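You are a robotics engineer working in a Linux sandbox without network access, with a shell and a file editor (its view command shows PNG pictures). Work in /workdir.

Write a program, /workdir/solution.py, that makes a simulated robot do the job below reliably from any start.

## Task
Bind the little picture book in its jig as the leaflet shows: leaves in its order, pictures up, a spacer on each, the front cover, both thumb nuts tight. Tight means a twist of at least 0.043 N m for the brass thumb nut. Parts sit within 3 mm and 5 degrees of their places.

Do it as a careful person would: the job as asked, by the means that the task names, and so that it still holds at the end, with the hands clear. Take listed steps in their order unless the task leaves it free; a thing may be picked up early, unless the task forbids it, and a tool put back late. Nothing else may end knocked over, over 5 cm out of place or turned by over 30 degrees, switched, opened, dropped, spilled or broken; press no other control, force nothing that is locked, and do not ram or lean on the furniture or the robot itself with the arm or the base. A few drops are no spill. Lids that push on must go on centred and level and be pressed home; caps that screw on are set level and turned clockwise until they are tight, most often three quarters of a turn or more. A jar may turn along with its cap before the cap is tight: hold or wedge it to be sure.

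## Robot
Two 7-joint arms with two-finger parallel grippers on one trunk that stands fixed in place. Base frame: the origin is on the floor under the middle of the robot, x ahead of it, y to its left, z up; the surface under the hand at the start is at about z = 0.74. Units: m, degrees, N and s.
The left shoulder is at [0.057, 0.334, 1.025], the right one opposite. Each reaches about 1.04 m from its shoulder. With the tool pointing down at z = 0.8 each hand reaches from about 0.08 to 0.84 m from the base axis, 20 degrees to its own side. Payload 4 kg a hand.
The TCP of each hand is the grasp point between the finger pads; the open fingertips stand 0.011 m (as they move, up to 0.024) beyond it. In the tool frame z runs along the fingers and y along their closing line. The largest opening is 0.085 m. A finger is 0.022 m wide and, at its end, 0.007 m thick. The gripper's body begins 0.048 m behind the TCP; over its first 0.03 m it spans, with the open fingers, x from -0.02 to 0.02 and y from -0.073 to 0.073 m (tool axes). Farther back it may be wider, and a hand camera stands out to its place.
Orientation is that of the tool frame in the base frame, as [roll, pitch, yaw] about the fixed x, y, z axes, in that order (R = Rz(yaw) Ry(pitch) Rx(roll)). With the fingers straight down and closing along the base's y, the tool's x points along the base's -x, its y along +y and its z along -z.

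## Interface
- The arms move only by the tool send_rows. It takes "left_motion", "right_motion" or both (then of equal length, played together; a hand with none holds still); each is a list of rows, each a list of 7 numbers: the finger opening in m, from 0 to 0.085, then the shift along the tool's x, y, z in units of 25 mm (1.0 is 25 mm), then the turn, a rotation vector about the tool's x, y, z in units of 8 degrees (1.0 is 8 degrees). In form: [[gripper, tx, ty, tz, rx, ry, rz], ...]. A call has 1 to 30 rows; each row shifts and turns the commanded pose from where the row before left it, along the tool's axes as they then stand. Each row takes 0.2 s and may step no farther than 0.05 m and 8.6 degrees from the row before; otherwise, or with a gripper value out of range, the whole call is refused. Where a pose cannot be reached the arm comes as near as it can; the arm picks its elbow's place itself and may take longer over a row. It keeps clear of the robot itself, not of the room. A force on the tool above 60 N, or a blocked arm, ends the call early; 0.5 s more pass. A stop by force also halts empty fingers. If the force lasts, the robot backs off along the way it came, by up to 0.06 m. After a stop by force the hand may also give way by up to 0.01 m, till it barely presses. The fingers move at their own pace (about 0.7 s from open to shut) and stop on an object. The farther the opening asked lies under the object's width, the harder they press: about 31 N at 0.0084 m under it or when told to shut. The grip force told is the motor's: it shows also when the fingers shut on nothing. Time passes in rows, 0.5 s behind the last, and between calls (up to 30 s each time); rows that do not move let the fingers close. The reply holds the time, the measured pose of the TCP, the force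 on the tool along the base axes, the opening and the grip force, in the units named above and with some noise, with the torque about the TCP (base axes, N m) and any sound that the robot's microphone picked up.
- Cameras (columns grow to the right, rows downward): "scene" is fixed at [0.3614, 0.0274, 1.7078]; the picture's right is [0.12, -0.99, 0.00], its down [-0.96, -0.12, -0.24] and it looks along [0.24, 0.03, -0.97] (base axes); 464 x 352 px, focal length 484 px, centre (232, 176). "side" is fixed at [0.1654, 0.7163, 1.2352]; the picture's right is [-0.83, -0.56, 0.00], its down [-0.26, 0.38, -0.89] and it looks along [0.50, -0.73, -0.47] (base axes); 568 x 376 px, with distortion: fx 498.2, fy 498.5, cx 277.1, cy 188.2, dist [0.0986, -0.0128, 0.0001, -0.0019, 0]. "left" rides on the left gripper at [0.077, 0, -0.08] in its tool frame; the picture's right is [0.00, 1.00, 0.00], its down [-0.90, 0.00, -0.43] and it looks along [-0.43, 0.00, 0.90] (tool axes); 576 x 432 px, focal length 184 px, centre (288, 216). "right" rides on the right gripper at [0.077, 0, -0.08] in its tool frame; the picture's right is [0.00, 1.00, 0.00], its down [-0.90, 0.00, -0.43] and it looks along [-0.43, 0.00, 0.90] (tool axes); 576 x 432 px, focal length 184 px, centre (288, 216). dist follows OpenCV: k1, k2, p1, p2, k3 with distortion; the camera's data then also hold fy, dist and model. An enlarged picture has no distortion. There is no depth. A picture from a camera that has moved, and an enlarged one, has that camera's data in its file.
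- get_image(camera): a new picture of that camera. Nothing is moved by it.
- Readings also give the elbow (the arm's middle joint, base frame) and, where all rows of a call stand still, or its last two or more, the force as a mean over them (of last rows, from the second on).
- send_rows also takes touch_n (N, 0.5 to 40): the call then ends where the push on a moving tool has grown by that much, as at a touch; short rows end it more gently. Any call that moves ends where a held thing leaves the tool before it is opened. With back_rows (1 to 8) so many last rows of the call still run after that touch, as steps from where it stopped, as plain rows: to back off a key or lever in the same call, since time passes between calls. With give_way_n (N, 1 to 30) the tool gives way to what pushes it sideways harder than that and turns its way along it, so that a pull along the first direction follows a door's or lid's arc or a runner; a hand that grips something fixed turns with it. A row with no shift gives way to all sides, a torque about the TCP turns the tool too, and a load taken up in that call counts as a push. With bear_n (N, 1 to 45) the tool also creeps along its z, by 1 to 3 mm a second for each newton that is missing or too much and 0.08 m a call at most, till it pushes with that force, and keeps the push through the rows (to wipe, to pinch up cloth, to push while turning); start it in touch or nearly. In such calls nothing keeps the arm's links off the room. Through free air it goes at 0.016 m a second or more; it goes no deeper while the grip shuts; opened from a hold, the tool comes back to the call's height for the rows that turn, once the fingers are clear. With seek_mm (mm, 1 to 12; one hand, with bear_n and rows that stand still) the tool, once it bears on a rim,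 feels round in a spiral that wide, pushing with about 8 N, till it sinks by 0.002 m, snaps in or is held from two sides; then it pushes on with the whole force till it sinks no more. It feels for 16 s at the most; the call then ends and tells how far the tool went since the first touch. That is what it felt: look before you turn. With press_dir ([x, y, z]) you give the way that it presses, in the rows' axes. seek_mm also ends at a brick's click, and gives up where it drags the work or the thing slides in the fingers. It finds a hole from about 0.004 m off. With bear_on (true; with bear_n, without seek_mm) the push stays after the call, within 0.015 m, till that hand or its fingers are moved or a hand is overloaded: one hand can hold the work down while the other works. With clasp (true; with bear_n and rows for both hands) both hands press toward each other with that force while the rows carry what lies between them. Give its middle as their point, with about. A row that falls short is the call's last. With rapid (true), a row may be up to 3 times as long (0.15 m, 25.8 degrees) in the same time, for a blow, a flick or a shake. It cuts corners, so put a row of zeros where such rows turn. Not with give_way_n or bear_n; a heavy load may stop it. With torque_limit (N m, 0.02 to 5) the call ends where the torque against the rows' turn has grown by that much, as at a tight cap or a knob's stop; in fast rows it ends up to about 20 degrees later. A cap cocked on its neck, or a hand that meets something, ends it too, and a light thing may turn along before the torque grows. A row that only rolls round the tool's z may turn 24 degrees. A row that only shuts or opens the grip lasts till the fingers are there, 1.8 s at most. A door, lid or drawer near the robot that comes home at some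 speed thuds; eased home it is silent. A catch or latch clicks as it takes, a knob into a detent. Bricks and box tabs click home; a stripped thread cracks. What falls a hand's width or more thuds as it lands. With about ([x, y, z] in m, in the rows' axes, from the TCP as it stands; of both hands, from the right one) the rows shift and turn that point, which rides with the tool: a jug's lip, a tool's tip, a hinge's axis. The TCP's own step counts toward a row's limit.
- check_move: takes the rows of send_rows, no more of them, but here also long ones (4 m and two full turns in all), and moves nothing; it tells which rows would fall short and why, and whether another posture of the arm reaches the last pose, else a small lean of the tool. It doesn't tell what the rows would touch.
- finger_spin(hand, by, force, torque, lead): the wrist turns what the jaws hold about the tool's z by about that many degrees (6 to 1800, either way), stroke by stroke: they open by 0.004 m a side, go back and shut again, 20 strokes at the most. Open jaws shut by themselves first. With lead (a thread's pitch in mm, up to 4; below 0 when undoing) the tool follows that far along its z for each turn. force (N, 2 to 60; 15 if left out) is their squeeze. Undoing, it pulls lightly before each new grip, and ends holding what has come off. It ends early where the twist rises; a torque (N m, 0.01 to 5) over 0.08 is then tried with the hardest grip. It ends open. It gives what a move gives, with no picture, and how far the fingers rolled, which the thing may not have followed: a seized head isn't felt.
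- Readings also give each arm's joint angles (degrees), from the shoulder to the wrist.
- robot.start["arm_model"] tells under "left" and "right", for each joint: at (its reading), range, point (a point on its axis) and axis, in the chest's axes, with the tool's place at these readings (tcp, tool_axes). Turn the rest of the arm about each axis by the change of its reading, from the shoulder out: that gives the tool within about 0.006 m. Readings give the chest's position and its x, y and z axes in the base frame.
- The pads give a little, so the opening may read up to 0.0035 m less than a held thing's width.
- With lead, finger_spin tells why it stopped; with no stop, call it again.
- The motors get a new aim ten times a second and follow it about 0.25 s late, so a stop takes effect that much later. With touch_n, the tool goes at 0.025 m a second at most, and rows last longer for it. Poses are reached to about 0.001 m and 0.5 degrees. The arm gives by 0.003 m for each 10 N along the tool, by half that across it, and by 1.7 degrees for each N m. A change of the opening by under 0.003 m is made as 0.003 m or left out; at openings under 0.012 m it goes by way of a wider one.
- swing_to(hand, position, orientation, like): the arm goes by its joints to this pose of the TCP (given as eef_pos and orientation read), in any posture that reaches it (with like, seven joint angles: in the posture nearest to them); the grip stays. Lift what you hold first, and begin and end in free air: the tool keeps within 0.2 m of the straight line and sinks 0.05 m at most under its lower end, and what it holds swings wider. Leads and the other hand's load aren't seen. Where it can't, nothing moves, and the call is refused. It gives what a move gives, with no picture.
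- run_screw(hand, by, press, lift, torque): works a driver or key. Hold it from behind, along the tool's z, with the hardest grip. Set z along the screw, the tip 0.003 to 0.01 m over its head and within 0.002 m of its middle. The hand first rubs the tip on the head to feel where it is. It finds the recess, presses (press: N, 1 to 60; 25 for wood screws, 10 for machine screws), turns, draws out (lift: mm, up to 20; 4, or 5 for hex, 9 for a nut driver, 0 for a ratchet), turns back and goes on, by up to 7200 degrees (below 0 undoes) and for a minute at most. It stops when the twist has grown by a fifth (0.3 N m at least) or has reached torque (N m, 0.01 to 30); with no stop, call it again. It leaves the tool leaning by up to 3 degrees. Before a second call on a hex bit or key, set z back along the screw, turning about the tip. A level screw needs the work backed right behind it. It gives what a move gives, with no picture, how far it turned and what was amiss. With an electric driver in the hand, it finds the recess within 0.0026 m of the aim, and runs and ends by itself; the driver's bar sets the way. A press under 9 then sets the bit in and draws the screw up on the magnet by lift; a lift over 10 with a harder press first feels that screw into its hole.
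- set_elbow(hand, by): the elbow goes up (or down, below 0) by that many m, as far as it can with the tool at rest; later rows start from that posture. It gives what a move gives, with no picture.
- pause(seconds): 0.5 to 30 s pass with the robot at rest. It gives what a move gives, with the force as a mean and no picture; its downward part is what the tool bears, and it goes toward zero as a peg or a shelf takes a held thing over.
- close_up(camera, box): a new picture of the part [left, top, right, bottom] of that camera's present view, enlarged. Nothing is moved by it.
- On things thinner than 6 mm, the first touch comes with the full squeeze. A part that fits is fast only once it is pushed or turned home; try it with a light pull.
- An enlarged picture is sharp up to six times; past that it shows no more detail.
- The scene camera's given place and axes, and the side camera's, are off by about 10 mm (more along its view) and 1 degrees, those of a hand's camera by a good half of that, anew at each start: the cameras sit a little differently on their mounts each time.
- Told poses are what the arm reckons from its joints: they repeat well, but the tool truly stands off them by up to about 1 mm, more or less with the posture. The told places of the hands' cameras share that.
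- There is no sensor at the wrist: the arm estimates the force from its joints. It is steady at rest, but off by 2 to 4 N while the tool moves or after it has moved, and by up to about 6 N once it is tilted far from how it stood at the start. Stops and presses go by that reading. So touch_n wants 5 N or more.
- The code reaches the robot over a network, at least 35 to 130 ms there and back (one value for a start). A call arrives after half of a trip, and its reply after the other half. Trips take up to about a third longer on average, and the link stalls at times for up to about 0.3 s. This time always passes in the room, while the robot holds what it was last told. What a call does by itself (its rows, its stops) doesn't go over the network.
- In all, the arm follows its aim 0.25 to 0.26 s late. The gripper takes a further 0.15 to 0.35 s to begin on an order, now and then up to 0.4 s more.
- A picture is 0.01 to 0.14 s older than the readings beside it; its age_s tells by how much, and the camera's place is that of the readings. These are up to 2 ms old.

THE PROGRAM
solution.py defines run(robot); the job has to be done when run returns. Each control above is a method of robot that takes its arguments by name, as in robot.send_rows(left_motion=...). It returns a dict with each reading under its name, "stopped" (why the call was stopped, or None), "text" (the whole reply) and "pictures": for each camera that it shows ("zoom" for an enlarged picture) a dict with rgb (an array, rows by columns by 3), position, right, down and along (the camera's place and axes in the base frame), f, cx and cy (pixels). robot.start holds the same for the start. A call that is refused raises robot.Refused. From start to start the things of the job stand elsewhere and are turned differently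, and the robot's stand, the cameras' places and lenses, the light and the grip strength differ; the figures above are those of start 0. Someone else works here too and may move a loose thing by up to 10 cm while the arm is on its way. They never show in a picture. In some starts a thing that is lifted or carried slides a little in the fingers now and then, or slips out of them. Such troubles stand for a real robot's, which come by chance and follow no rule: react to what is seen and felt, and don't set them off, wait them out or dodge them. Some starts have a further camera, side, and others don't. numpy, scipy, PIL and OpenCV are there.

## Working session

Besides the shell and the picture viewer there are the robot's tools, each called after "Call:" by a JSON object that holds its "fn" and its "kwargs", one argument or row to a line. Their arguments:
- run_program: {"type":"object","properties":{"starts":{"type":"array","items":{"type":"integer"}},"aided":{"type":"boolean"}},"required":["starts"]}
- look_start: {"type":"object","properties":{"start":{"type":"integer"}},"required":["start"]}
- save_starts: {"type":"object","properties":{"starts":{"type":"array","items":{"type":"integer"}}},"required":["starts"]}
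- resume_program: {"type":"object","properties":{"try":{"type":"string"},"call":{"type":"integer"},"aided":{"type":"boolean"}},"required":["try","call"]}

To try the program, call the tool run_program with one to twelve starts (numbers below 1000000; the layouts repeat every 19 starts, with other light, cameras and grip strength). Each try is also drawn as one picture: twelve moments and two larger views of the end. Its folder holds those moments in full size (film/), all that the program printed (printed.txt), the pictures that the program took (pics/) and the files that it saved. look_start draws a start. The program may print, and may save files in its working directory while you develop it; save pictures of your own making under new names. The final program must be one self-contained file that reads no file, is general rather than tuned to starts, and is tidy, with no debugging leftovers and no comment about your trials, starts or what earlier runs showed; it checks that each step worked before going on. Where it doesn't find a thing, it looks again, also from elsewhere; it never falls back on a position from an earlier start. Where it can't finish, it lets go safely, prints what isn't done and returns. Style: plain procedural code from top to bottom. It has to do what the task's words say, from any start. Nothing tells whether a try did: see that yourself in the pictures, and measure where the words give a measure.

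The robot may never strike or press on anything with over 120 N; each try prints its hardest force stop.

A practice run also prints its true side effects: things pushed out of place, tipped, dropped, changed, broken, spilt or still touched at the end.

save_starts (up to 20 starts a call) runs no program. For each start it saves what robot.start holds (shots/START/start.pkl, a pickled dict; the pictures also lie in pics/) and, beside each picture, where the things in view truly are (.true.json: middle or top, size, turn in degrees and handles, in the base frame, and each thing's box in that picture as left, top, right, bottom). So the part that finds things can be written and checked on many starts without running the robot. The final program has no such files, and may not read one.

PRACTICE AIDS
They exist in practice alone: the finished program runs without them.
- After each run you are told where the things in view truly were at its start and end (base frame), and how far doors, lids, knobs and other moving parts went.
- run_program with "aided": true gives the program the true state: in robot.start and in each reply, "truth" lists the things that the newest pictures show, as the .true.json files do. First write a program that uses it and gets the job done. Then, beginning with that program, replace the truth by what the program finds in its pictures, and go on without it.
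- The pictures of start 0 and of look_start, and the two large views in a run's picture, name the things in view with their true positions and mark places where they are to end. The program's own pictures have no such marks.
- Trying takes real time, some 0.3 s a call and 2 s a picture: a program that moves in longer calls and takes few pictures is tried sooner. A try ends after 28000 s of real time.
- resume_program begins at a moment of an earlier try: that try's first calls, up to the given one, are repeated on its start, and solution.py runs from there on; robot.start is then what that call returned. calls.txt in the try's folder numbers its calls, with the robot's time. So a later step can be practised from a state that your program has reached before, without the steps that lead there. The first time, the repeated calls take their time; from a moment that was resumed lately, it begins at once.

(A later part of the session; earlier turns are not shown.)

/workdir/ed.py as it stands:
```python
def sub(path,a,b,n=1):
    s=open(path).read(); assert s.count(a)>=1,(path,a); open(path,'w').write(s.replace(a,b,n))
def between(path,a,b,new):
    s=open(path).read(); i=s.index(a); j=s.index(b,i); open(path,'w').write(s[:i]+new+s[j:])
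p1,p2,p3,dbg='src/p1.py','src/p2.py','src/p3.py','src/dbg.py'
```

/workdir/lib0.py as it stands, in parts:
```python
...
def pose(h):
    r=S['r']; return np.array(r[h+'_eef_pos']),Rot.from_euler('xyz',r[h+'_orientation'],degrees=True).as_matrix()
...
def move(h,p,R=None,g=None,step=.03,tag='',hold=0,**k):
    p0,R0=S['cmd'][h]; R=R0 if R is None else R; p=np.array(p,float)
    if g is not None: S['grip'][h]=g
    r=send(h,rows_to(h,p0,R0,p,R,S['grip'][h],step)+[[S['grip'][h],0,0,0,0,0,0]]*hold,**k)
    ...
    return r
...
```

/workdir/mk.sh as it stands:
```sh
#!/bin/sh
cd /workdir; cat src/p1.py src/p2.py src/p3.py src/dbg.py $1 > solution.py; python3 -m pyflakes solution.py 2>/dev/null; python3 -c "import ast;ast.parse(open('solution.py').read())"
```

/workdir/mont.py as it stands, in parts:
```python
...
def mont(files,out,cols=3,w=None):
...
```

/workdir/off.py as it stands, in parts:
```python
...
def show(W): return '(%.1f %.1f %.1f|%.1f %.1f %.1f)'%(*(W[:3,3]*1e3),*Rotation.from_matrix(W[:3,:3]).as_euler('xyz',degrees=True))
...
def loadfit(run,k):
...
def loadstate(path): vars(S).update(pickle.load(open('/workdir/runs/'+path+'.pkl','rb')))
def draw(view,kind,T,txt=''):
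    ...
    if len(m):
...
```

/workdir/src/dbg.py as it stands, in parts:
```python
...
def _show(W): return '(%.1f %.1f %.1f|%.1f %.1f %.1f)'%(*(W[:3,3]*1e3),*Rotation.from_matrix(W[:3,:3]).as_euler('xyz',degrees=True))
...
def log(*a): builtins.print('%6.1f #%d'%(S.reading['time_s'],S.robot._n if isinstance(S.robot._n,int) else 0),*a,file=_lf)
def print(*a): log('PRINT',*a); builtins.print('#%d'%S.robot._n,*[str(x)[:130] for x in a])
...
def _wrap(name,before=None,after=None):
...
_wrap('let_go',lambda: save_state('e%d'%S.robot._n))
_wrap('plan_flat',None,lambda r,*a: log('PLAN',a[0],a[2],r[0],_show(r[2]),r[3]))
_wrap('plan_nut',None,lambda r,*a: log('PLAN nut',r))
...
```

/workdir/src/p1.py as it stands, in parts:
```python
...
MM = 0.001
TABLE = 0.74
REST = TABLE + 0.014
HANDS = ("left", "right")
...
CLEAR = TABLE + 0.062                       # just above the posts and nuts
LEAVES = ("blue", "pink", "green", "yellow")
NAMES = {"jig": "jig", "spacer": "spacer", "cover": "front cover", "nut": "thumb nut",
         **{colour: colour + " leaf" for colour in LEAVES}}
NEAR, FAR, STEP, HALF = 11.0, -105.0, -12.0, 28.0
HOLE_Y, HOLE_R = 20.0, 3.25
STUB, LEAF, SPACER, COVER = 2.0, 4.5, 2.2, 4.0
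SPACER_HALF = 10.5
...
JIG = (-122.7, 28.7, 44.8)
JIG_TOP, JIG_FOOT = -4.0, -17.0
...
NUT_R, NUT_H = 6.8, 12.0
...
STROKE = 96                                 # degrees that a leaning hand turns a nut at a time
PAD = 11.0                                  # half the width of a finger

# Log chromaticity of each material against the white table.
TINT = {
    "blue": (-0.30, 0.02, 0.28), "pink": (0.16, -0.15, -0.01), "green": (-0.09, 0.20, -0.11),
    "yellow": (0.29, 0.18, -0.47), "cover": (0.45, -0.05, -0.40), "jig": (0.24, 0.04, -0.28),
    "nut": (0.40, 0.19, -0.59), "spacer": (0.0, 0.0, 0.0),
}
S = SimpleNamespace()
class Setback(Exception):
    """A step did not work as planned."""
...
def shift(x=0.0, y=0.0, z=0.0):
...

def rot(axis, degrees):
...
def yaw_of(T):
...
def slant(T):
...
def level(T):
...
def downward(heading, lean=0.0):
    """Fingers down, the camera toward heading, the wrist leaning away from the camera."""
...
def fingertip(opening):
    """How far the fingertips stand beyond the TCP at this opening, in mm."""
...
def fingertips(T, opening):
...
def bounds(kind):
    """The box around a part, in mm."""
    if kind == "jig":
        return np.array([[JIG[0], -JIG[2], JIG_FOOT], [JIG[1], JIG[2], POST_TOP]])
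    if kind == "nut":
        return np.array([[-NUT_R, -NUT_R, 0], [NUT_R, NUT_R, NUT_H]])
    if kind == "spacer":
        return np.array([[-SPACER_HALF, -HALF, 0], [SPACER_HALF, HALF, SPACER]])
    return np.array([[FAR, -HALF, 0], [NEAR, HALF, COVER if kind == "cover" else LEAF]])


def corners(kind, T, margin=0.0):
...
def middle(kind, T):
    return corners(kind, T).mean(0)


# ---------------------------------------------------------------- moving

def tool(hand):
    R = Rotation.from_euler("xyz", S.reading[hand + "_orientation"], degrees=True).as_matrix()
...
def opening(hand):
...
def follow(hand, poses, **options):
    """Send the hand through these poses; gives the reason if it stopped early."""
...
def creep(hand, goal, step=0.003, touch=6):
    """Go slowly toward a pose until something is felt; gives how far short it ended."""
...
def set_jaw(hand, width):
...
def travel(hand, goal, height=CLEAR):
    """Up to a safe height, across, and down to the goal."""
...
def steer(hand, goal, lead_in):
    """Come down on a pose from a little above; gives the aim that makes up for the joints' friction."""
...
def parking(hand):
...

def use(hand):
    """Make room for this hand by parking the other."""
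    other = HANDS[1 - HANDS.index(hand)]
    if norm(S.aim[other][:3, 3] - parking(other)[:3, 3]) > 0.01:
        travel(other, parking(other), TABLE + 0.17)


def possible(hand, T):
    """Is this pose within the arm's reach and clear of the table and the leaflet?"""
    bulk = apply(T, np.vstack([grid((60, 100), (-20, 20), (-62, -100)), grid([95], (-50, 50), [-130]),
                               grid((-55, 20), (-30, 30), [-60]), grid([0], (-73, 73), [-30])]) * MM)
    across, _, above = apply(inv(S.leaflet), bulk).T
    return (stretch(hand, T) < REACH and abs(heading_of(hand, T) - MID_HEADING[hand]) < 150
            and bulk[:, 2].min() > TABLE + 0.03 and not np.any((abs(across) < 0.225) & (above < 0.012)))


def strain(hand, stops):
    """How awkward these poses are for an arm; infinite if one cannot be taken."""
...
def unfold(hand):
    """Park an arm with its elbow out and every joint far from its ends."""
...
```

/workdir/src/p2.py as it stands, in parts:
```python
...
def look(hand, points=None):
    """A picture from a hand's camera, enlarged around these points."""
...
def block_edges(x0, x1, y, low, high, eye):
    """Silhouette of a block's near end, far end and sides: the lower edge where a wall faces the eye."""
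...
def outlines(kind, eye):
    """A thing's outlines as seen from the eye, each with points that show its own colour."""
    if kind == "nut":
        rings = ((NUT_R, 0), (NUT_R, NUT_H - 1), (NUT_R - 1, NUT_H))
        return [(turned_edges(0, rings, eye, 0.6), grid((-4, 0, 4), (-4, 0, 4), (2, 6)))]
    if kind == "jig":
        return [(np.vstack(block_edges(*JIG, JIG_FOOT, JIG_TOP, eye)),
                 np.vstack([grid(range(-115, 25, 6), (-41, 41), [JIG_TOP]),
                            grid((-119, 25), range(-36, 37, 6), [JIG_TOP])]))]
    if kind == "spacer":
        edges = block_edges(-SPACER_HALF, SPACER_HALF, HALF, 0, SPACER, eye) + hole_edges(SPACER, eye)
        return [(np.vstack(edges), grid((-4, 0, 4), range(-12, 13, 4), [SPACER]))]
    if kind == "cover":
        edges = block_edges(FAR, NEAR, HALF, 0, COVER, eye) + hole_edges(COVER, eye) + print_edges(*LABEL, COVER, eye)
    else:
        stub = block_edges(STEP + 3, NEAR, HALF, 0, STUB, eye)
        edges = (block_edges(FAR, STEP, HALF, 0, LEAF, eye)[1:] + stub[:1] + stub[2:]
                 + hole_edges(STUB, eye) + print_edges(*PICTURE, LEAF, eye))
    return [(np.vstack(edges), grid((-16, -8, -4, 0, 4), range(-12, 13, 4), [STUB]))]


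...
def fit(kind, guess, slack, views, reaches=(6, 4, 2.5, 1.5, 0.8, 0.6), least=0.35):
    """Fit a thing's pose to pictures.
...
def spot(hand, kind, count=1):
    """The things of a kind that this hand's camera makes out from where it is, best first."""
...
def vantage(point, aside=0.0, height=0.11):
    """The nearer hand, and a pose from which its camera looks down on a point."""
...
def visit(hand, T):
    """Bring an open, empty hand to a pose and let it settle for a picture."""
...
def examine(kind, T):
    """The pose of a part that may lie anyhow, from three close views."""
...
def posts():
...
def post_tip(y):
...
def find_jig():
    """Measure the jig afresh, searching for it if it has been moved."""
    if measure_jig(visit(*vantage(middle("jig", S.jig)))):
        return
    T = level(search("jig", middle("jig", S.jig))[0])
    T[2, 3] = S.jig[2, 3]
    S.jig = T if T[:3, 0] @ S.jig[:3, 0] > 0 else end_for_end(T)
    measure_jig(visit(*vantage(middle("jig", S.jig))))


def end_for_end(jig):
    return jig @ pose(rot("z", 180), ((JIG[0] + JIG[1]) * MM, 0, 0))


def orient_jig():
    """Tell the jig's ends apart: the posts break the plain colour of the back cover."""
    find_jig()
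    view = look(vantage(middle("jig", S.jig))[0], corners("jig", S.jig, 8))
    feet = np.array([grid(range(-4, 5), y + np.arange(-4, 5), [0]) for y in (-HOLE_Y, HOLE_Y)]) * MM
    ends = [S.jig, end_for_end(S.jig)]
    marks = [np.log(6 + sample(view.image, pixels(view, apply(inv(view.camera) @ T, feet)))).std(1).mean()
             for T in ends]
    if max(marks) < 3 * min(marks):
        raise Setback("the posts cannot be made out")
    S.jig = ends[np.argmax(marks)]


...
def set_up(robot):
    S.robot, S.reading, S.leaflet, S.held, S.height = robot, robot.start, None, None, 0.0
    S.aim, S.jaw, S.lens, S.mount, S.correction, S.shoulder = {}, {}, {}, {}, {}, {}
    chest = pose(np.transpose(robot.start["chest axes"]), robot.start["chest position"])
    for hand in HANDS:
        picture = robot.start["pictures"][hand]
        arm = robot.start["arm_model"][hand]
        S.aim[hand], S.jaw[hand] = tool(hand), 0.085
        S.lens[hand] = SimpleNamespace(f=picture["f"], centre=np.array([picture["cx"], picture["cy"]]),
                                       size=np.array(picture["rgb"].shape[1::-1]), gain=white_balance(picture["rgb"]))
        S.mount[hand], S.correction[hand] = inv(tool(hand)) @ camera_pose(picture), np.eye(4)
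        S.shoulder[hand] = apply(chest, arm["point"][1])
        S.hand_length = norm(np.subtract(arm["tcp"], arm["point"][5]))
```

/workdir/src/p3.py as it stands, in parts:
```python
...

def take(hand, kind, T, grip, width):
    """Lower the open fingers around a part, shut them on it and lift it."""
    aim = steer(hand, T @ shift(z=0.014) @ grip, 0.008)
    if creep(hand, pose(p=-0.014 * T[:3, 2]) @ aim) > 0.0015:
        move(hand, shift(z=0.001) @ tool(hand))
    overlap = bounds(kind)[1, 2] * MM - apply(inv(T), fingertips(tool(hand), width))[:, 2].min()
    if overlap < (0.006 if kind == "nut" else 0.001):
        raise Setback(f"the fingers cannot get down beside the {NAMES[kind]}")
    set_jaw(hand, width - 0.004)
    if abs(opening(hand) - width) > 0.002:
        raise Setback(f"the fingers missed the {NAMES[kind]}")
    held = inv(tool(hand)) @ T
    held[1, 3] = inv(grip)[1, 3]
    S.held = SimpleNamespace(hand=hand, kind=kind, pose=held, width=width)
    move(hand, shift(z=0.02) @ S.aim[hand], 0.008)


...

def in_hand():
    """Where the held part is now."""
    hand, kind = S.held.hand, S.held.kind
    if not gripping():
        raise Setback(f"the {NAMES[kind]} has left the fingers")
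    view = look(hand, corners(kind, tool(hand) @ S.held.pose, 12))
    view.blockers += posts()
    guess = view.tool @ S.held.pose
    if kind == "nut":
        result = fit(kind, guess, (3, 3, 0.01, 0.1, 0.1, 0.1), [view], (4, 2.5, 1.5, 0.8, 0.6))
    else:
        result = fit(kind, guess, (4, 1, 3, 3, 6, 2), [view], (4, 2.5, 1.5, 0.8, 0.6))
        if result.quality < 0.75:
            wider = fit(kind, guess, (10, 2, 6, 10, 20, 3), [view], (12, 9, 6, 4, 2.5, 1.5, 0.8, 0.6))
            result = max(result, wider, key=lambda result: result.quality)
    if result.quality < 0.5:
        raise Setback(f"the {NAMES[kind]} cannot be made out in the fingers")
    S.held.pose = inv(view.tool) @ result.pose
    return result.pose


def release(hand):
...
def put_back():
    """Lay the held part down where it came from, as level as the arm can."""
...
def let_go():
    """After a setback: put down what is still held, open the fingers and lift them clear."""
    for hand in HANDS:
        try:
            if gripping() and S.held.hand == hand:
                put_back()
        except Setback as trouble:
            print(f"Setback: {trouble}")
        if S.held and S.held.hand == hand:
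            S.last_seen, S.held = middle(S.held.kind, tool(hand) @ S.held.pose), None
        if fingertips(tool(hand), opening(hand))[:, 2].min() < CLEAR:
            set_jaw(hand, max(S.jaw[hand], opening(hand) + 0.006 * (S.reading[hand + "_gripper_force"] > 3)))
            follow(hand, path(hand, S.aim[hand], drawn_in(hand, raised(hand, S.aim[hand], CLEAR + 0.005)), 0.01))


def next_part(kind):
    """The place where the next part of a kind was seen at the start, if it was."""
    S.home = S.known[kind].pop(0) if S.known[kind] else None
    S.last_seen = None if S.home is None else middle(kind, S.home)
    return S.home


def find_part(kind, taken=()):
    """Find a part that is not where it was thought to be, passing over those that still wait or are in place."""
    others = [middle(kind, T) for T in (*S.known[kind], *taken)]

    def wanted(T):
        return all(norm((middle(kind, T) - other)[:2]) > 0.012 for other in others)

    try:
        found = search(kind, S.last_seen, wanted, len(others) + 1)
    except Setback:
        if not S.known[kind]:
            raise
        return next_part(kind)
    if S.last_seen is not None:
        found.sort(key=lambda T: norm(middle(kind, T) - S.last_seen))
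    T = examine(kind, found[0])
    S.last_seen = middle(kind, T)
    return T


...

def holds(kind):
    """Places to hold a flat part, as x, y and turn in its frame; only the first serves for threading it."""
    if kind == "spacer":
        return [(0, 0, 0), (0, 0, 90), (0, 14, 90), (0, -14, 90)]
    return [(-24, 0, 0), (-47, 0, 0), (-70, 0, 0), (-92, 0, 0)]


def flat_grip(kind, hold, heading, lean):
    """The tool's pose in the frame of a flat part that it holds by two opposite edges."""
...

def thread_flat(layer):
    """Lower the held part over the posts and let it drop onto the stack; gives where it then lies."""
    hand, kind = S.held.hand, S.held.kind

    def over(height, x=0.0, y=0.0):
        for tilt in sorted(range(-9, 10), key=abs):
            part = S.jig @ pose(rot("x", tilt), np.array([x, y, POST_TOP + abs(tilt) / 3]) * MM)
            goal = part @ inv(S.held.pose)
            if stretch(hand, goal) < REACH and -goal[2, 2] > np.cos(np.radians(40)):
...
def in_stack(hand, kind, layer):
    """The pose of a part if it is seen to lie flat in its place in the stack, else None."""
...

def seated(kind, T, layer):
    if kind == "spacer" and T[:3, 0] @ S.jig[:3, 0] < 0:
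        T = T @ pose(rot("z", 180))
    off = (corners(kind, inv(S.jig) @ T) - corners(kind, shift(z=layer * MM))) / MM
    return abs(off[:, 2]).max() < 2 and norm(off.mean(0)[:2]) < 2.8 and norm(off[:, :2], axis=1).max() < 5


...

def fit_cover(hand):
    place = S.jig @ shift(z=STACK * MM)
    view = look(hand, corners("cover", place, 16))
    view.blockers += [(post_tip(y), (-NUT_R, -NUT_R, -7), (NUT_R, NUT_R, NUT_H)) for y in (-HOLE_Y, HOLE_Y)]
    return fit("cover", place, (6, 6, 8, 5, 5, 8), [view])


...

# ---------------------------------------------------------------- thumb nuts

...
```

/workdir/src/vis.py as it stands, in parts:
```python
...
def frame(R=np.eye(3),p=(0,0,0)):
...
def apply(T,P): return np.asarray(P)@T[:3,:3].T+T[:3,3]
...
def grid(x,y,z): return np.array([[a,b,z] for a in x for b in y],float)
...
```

View /workdir/runs/034_start36/film.png

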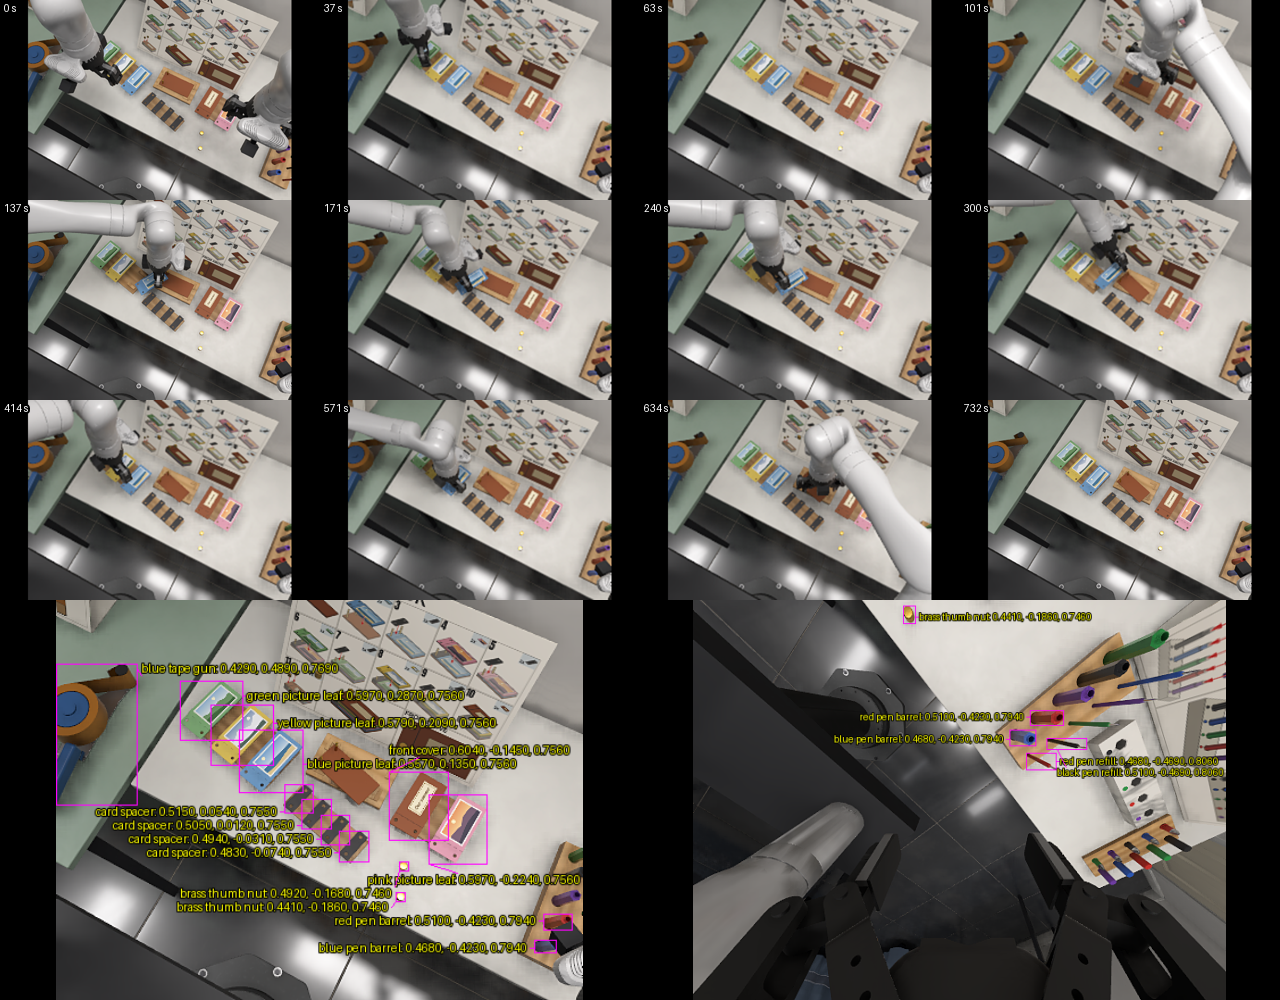

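```bash
cd /workdir && cp -r src src_v4 && cat > /tmp/ed1.py <<'E'
exec(open('/workdir/ed.py').read())
# ---- constants
sub(p1,'''NAMES = {"jig": "jig", "spacer": "spacer", "cover": "front cover", "nut": "thumb nut",''','''NAMES = {"jig": "jig", "spacer": "spacer", "cover": "front cover", "back": "back cover", "nut": "thumb nut",''')
sub(p1,'''PAD = 11.0                                  # half the width of a finger
''','''PAD = 11.0                                  # half the width of a finger
GAP = 0.007                                 # how much wider than a flat part the fingers open

# The board and the ridges that a waiting part lies on, as boxes in its frame.
SPACER_REST = [((-16, -26, -14), (16, 26, -8)), ((-5, -14, -8), (5, 14, 0))]
LEAF_REST = [((-98, -24, -14), (-2, 24, -8)), ((-87, -17, -8), (-77, 17, 0)), ((-23, -17, -8), (-13, 17, 0))]
''')
sub(p1,'''"cover": (0.45, -0.05, -0.40), "jig": (0.24, 0.04, -0.28),
    "nut"''','''"cover": (0.45, -0.05, -0.40), "back": (0.45, -0.05, -0.40),
    "jig": (0.24, 0.04, -0.28), "nut"''')
sub(p1,'''[NEAR, HALF, COVER if kind == "cover" else LEAF]''','''[NEAR, HALF, LEAF if kind in LEAVES else COVER]''')
sub(p1,'''    return corners(kind, T).mean(0)
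''','''    return corners(kind, T).mean(0)


def end_for_end(kind, T):
    return T @ pose(rot("z", 180), (bounds(kind)[:, 0].sum() * MM, 0, 0))
''')
sub(p2,'''def end_for_end(jig):
    return jig @ pose(rot("z", 180), ((JIG[0] + JIG[1]) * MM, 0, 0))


''','')
sub(p2,'end_for_end(T)','end_for_end("jig", T)')
sub(p2,'end_for_end(S.jig)','end_for_end("jig", S.jig)')
sub(p2,'''    if kind == "cover":
        edges = block_edges(FAR''','''    if kind == "back":
        edges = block_edges(FAR, NEAR, HALF, 0, COVER, eye)
    elif kind == "cover":
        edges = block_edges(FAR''')
sub(p2,'''    S.robot, S.reading, S.leaflet, S.held, S.height = robot, robot.start, None, None, 0.0
''','''    S.robot, S.reading, S.leaflet, S.held = robot, robot.start, None, None
    S.top, S.height, S.misses = ("back", -COVER), 0.0, 0
''')
sub(p3,'''    orient_jig()
    return order''','''    S.rests = [(SPACER_REST if kind == "spacer" else LEAF_REST, level(shift(z=REST - T[2, 3]) @ T))
               for kind in S.known for T in S.known[kind] if kind != "nut"]
    orient_jig()
    return order''')
between(p3,'def take(','def in_hand(','''def way_up(T):
    """The steepest direction that runs along the finger pads of a hand in this pose."""
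    return (0, 0, 1) - T[2, 1] * T[:3, 1]


def take(hand, kind, T, grip, width):
    """Lower the open fingers around a part, shut them on it and lift it."""
    above = pose(p=0.014 * way_up(T @ grip))
    if creep(hand, inv(above) @ steer(hand, above @ T @ grip, 0.008)) > 0.0015:
        follow(hand, [shift(z=0.6 * (fingertip(width) - fingertip(opening(hand))) * MM) @ tool(hand)])
    tips = fingertips(tool(hand), width)
    if apply(inv(T), tips)[:, 2].min() / MM > bounds(kind)[1, 2] - (6 if kind == "nut" else 0):
        raise Setback(f"the fingers cannot get down beside the {NAMES[kind]}")
    set_jaw(hand, width - 0.004)
    held = inv(tool(hand)) @ T
    held[1, 3] = inv(grip)[1, 3]
    S.held = SimpleNamespace(hand=hand, kind=kind, pose=held, width=width)
    if not gripping():
        raise Setback(f"the fingers missed the {NAMES[kind]}")
    move(hand, shift(z=0.02) @ S.aim[hand], 0.008)
    S.misses = 0


def gripping():
    return S.held is not None and -0.002 < opening(S.held.hand) - S.held.width < 0.003


''')
between(p3,'def next_part(','def next_part(','''def regroup(trouble):
    """Report a setback, let go and give both arms a fresh posture."""
    print(f"Setback: {trouble}")
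    let_go()
    for hand in HANDS:
        try:
            park(hand)
        except Setback as further:
            print(f"Setback: {further}")
        unfold(hand)


''')
between(p1,'def use(','def possible(','''def park(hand):
    if norm(S.aim[hand][:3, 3] - parking(hand)[:3, 3]) > 0.01:
        travel(hand, parking(hand), TABLE + 0.17)


def use(hand):
    """Make room for this hand by parking the other."""
    park(HANDS[1 - HANDS.index(hand)])


''')
between(p3,'def holds(','def thread_flat(','''def flat_grip(kind, x, heading, lean):
    """The tool's pose in the frame of a flat part that it holds across its width."""
    angle = np.radians(abs(lean)) + 1e-6
    depth = 2.5 + 0.4 * PAD * np.sin(angle)
    height = depth + bounds(kind)[1, 2] / 2
    behind = -height * np.tan(angle)
    ahead = min(height / np.tan(angle), 2 * PAD / np.cos(angle) + behind)
    way = 1 if lean >= 0 else -1
    corner = np.array([-way * (ahead + behind) / 2, 0, -depth])
    tcp = corner - downward(0, lean) @ (-way * PAD, 0, fingertip(2 * HALF * MM))
    return pose(rot("z", heading), (x * MM, 0, 0)) @ pose(downward(0, lean), tcp * MM)


def plan_flat(kind, T):
    """The hand and grip that reach both the part and the posts, as upright as can be.

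    Where the jig is far off, the part is threaded with a slight tilt, which its holes allow.
    """
    starts = [T, end_for_end(kind, T)] if kind == "spacer" else [T]
    for tilt in (0, 3, 5, 7):
        options = []
        for start, heading, lean in product(starts, (0, 180), range(-12, 31, 2)):
            grip = flat_grip(kind, 0 if kind == "spacer" else -24, heading, lean)
            for hand, way in product(HANDS, (-1, 1)):
                end = S.jig @ pose(rot("x", way * tilt))
                stops = [shift(z=z) @ P @ grip for P in (end, start) for z in (0.045, 0)]
                options.append((strain(hand, stops) + abs(lean) * (1 if lean > 0 else 2), hand, start, grip))
        best = min(options, key=lambda option: option[0])
        if np.isfinite(best[0]):
            return best[1:]
    raise Setback(f"the {NAMES[kind]} is out of reach")


def on_rest(T):
    return slant(T) < 2.5 and abs(T[2, 3] - REST) < 0.003


def pick_flat(kind, T):
    hand, T, grip = plan_flat(kind, T)
    use(hand)
    S.jaw[hand] = 2 * HALF * MM + GAP
    travel(hand, shift(z=0.045) @ T @ grip)
    result = fit(kind, T, (10, 10, 5, 1, 1, 8), [look(hand, corners(kind, T, 14))])
    if result.quality < 0.6:
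        raise Setback(f"the {NAMES[kind]} is not where it was")
    take(hand, kind, result.pose, grip, 2 * HALF * MM)
    in_hand()


''')
between(p3,'def seated(','# ---------------------------------------------------------------- thumb nuts','''def like_jig(kind, T):
    """Of the two poses of a part whose ends look alike, the one that points the jig's way."""
    return end_for_end(kind, T) if kind in ("spacer", "back") and T[:3, 0] @ S.jig[:3, 0] < 0 else T


def seated(kind, T, layer):
    off = (corners(kind, inv(S.jig) @ like_jig(kind, T)) - corners(kind, shift(z=layer * MM))) / MM
    return abs(off[:, 2]).max() < 2 and norm(off.mean(0)[:2]) < 2.8 and norm(off[:, :2], axis=1).max() < 5


def add_flat(kind, layer):
    """Bring one flat part into the stack, whatever befalls it on the way."""
    T = next_part(kind)
    for _ in range(16):
        try:
            T = recover_flat(kind, layer) if T is None else T
            if seated(kind, T, layer):
                S.top = (kind, layer)
                return
            pick_flat(kind, T)
            T = thread_flat(layer)
        except Setback as trouble:
            regroup(trouble)
            T = None
    raise Setback(f"the {NAMES[kind]} could not be put in its place")


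# ---------------------------------------------------------------- setting things right

def relief(layer):
    """A height map, in cells of 1 mm, of the rests, the waiting parts, the jig and the book."""
    boxes = [(S.jig, (JIG[0], -JIG[2], JIG_FOOT), (JIG[1], JIG[2], -1)),
             (S.jig, (FAR, -HALF, 0), (NEAR, HALF, layer)),
             (S.jig, (FAR, -HALF, 0), (STEP - 2, HALF, LEAF * np.ceil(layer / LEAF))), *posts()]
    boxes += [(T, *bounds(kind)) for kind in S.known for T in S.known[kind]]
    for rest, T in S.rests:
        boxes += [(T, *ridge) for ridge in rest[1:]]
        boxes += [(pose(T[:3, :3], (T + beside)[:3, 3] / 2), *rest[0]) for other, beside in S.rests
                  if other == rest and norm((beside - T)[:3, 3]) < 0.09]
    heights = np.full((2000, 2000), TABLE, np.float32)
    solids = [apply(T, grid(*zip(np.subtract(low, (1.5, 1.5, 0)), np.add(high, (1.5, 1.5, 0))))* MM) for T, low, high in boxes]
    for points in sorted(solids, key=lambda points: points[:, 2].max()):
        cv2.fillConvexPoly(heights, cv2.convexHull(cells(points)), float(points[:, 2].max()))
    return heights


def cells(points):
    return np.int32(np.rint(points[..., :2] / MM + (0, 1000)))


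def clearance(heights, points):
    where = cells(points)
    return (points[..., 2] - heights[where[..., 1], where[..., 0]]).min(-1)


def underside(width):
    """Points on the fingertips, and on the rest of the hand, that can meet something as it takes this width."""
    half, tip, across = width / MM / 2, fingertip(width), np.linspace(-PAD, PAD, 5)
    tips = np.vstack([grid(across, (half + 1, half + 4, half + 7), [tip]),
                      grid(across, [half + 7 + GAP / MM / 2], [fingertip(width + GAP)])])
    body = np.vstack([grid((-8, 0, 8), (half + 17, half + 24), [tip - 18]),
                      grid(range(-20, 21, 8), np.arange(half + 4, half + 38, 8), [tip - 38]),
                      grid(range(-40, 33, 8), range(4, 45, 8), [-47]), grid(range(-56, 101, 8), (4, 12, 20), [-60])])
    return [np.vstack([points, points * (1, -1, 1)]) * MM for points in (tips, body)]


def pinches(kind, T, hold, half, heights):
    """Ways to pinch a fallen part at a place on its top face, as (flaw, grip, width).

    The fingers sink as far as the things around let them; the more of its edges they cover, the better.
    """
    low, high = bounds(kind)
    rims = block_edges(low[0], high[0] if kind in ("spacer", "cover") else STEP, HALF, high[2], high[2], np.zeros(3))
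    rims = np.array([rim[:, :3] for rim in (rims[2:] if half == HALF else rims[:2])]) * MM
    for roll in range(-20, 21, 5):
        width = (2 * half * np.cos(np.radians(roll)) + high[2] * np.sin(np.radians(abs(roll)))) * MM
        tips, body = underside(width)
        for heading, lean in product((0, 180), range(-30, 31, 5)):
            G = T @ hold @ pose(rot("x", roll) @ downward(heading, lean)) @ shift(z=-fingertip(width) * MM)
            enough = high[2] + 2.5 + half * np.sin(np.radians(abs(roll)))
            sinks = -np.arange(-14, enough, 0.5)[:, None] * MM * way_up(G)
            free = np.cumprod(clearance(heights, apply(G, tips) + sinks[:, None]) > -0.0003).sum()
            G = pose(p=sinks[free - 1]) @ G
            if not free or -G[2, 2] < 0.8 or clearance(heights, apply(G, body)) < 0.002:
                continue
            x, _, z = np.moveaxis(apply(inv(G) @ T, rims) / MM, -1, 0)
            covered = ((abs(x) < PAD) * np.clip(fingertip(width) - z - 0.7, 0, 3.5)).sum(1).min()
            if covered > 2:
                yield 400 / covered + abs(roll) + abs(lean) / 4, inv(T) @ G, width


def fetch_home(kind, T, layer):
    """Take up a fallen part where there is room for the fingers, at a new place after each miss, and lay it back."""
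    top, heights = bounds(kind)[1, 2] * MM, relief(layer)
    if kind == "spacer":
        holds = [(shift(x * MM, 0, top), HALF) for x in (-10, 0, 10)]
        holds += [(pose(rot("z", 90), (0, y * MM, top)), SPACER_HALF) for y in range(-28, 29, 7)]
    else:
        holds = [(shift(x * MM, 0, top), HALF) for x in range(-99, -14, 7)]
    homes = [S.home, end_for_end(kind, S.home)] if kind == "spacer" else [S.home]
    choices = []
    for hold, half in holds:
        options = []
        for (flaw, grip, width), hand in product(pinches(kind, T, hold, half, heights), HANDS):
            there = strain(hand, [shift(z=z) @ T @ grip for z in (0.03, 0)])
            back = min(50, *(strain(hand, [home @ grip]) for home in homes))
            overhang = middle(kind, inv(grip))[0] / MM
            options.append((flaw + there + back + max(overhang / 8, -overhang / 3), hand, grip, width))
        choices += sorted((option for option in options if np.isfinite(option[0])), key=lambda option: option[0])[:1]
    if not choices:
        raise Setback(f"there is no room for the fingers beside the {NAMES[kind]}")
    choices.sort(key=lambda option: option[0])
    _, hand, grip, width = choices[(S.misses - 1) % len(choices)]
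    use(hand)
    S.jaw[hand] = width + GAP
    travel(hand, pose(p=0.035 * way_up(T @ grip)) @ T @ grip, max(CLEAR, corners(kind, T)[:, 2].max() + 0.01))
    take(hand, kind, T, grip, width)
    in_hand()
    put_back()
    return S.home


def recover_flat(kind, layer):
    """Find a part that has gone astray and make ready for a new try; gives where the part then lies."""
    find_jig()
    T = in_stack(visit(*vantage(middle(kind, S.jig))), kind, layer)
    T = find_part(kind) if T is None else T
    if seated(kind, T, layer):
        return T
    S.misses += 1
    if S.misses > 1 or not on_rest(T):
        T = fetch_home(kind, T, layer)
    square_book()
    return T


def fit_top(hand):
    """Fit the part that lies on top of the book."""
    kind, layer = S.top
    place = S.jig @ shift(z=layer * MM)
    view = look(hand, corners(kind, place, 16))
    nuts = [(post_tip(y), (-NUT_R, -NUT_R, -7), (NUT_R, NUT_R, NUT_H)) for y in (-HOLE_Y, HOLE_Y)]
    view.blockers += nuts if kind == "cover" else posts()
    return fit(kind, place, (6, 6, 8, 5, 5, 8), [view])


def reseat_book(T):
    """Take the whole book by its sides, set it square in the jig and slide it off the fence that it rides on."""
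    downhill = np.clip(T[:2, 2] * 0.06, -0.002, 0.002)
    T = pose(rot("z", yaw_of(T)), (*T[:2, 3], S.jig[2, 3] + 0.001))
    options = []
    for hand, heading, lean in product(HANDS, (0, 180), range(-12, 31, 2)):
        grip = flat_grip("cover", (FAR + NEAR) / 2, heading, lean)
        stops = [shift(z=z) @ P @ grip for P in (T, S.jig) for z in (0.035, 0)]
        options.append((strain(hand, stops) + abs(lean), hand, grip))
    _, hand, grip = min(options, key=lambda option: option[0])
    use(hand)
    S.jaw[hand] = 0.07
    travel(hand, shift(z=0.035) @ T @ grip)
    creep(hand, T @ grip)
    set_jaw(hand, 0.052)
    move(hand, shift(z=0.004) @ S.aim[hand], 0.003)
    creep(hand, shift(z=-0.0055) @ steer(hand, shift(z=0.005) @ S.jig @ grip, 0.002), 0.001)
    follow(hand, [shift(*downhill * share) @ S.aim[hand] for share in (0.5, 1)])
    release(hand)


def square_book():
    """See to it that the book lies flat between the jig's fences; tells whether it does."""
    kind, layer = S.top
    for tries_left in range(5, -1, -1):
        find_jig()
        centre = middle(kind, S.jig)
        hand = visit(*vantage(centre))
        top = fit_top(hand)
        found = [top.pose] if top.quality > 0.55 else [
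            T for T in spot(hand, kind, 4) if norm((middle(kind, T) - centre)[:2]) < 0.06]
        if not found or seated(kind, found[0], layer):
            return bool(found)
        if tries_left:
            reseat_book(like_jig(kind, found[0]))
    return False


''')
sub(p3,'''    T = examine(kind, found[0])
    S.last_seen = middle(kind, T)
''','''    T = examine(kind, found[0])
    S.home, S.last_seen = level(T) if S.home is None else S.home, middle(kind, T)
''')
sub(p3,'''            print(f"Setback: {trouble}")
            let_go()
            T = None
    raise Setback("a thumb''','''            regroup(trouble)
            T = None
    raise Setback("a thumb''')
sub(p3,'fit_cover(','fit_top(',5)
sub(p3,'''            use(hand)
        except Setback as trouble:
            print(f"A hand''','''            park(hand)
        except Setback as trouble:
            print(f"A hand''')
sub(dbg,"""log('PLAN',a[0],a[2],r[0],_show(r[2]),r[3]))""","""log('PLAN',a[0],r[0],_show(r[2])))
_wrap('take',lambda h,k,T,g,w: log('TAKE',sys._getframe(2).f_code.co_name,k,h,_show(T),'grip',_show(g),'w %.1f'%(w*1e3)))""")
E
python3 /tmp/ed1.py && ./mk.sh && cat > /tmp/t.py <<'E'
exec(open('/workdir/off.py').read())
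from mont import mont
import re
ims=[]
for run in sorted(glob.glob('runs/03[34]_*')):
    run=run[5:]
    loadstate(run+'/s0')
    L=open('runs/%s/log.txt'%run).read().split('STEP')[0]
    k=int(re.findall(r'fit(\d+) measure_jig',L)[-1])
    v=loadfit(run,k)[0][0]
    v.blockers=v.blockers[:-1]+posts()
    r=fit('back',S.jig@shift(z=-.004),(6,6,8,5,5,8),[v])
    print(run,'%.2f'%r.quality,show(inv(S.jig)@r.pose),seated('back',r.pose,-4))
    ims.append(draw(v,'back',r.pose,run))
mont(ims[:6],'/tmp/m.png',3)
E
python3 /tmp/t.py
```

```text
033_start20 0.72 (-0.4 -0.0 -2.9|-1.0 -0.2 -0.0) True
033_start25 0.70 (-0.3 -0.0 -3.2|-0.9 0.0 -0.0) True
033_start26 0.69 (0.1 -0.1 -3.2|-2.3 0.2 0.0) False
033_start30 0.71 (-0.5 -0.1 -2.6|-0.8 -0.7 -0.0) True
033_start31 0.77 (0.3 -0.1 -3.3|-1.3 0.4 -0.1) False
033_start37 0.74 (-0.5 -0.0 -3.0|-0.7 -0.4 -0.0) True
033_start39 0.69 (-0.4 -0.0 -2.9|-1.1 -0.3 -0.0) True
033_start40 0.73 (-0.2 -0.0 -3.5|-1.8 -0.1 -0.0) True
034_start27 0.77 (0.3 -0.1 -3.7|-1.9 0.2 -0.1) True
034_start28 0.70 (-0.3 0.0 -3.5|-1.3 0.3 0.0) True
034_start32 0.71 (-0.5 -0.0 -2.7|-0.8 -0.4 -0.0) True
034_start33 0.77 (0.2 -0.1 -3.4|-2.3 0.2 -0.1) False
034_start35 0.71 (-0.2 -0.0 -3.7|-1.3 0.2 -0.0) True
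034_start36 0.76 (0.3 -0.0 -3.5|-2.1 0.2 -0.0) True
```

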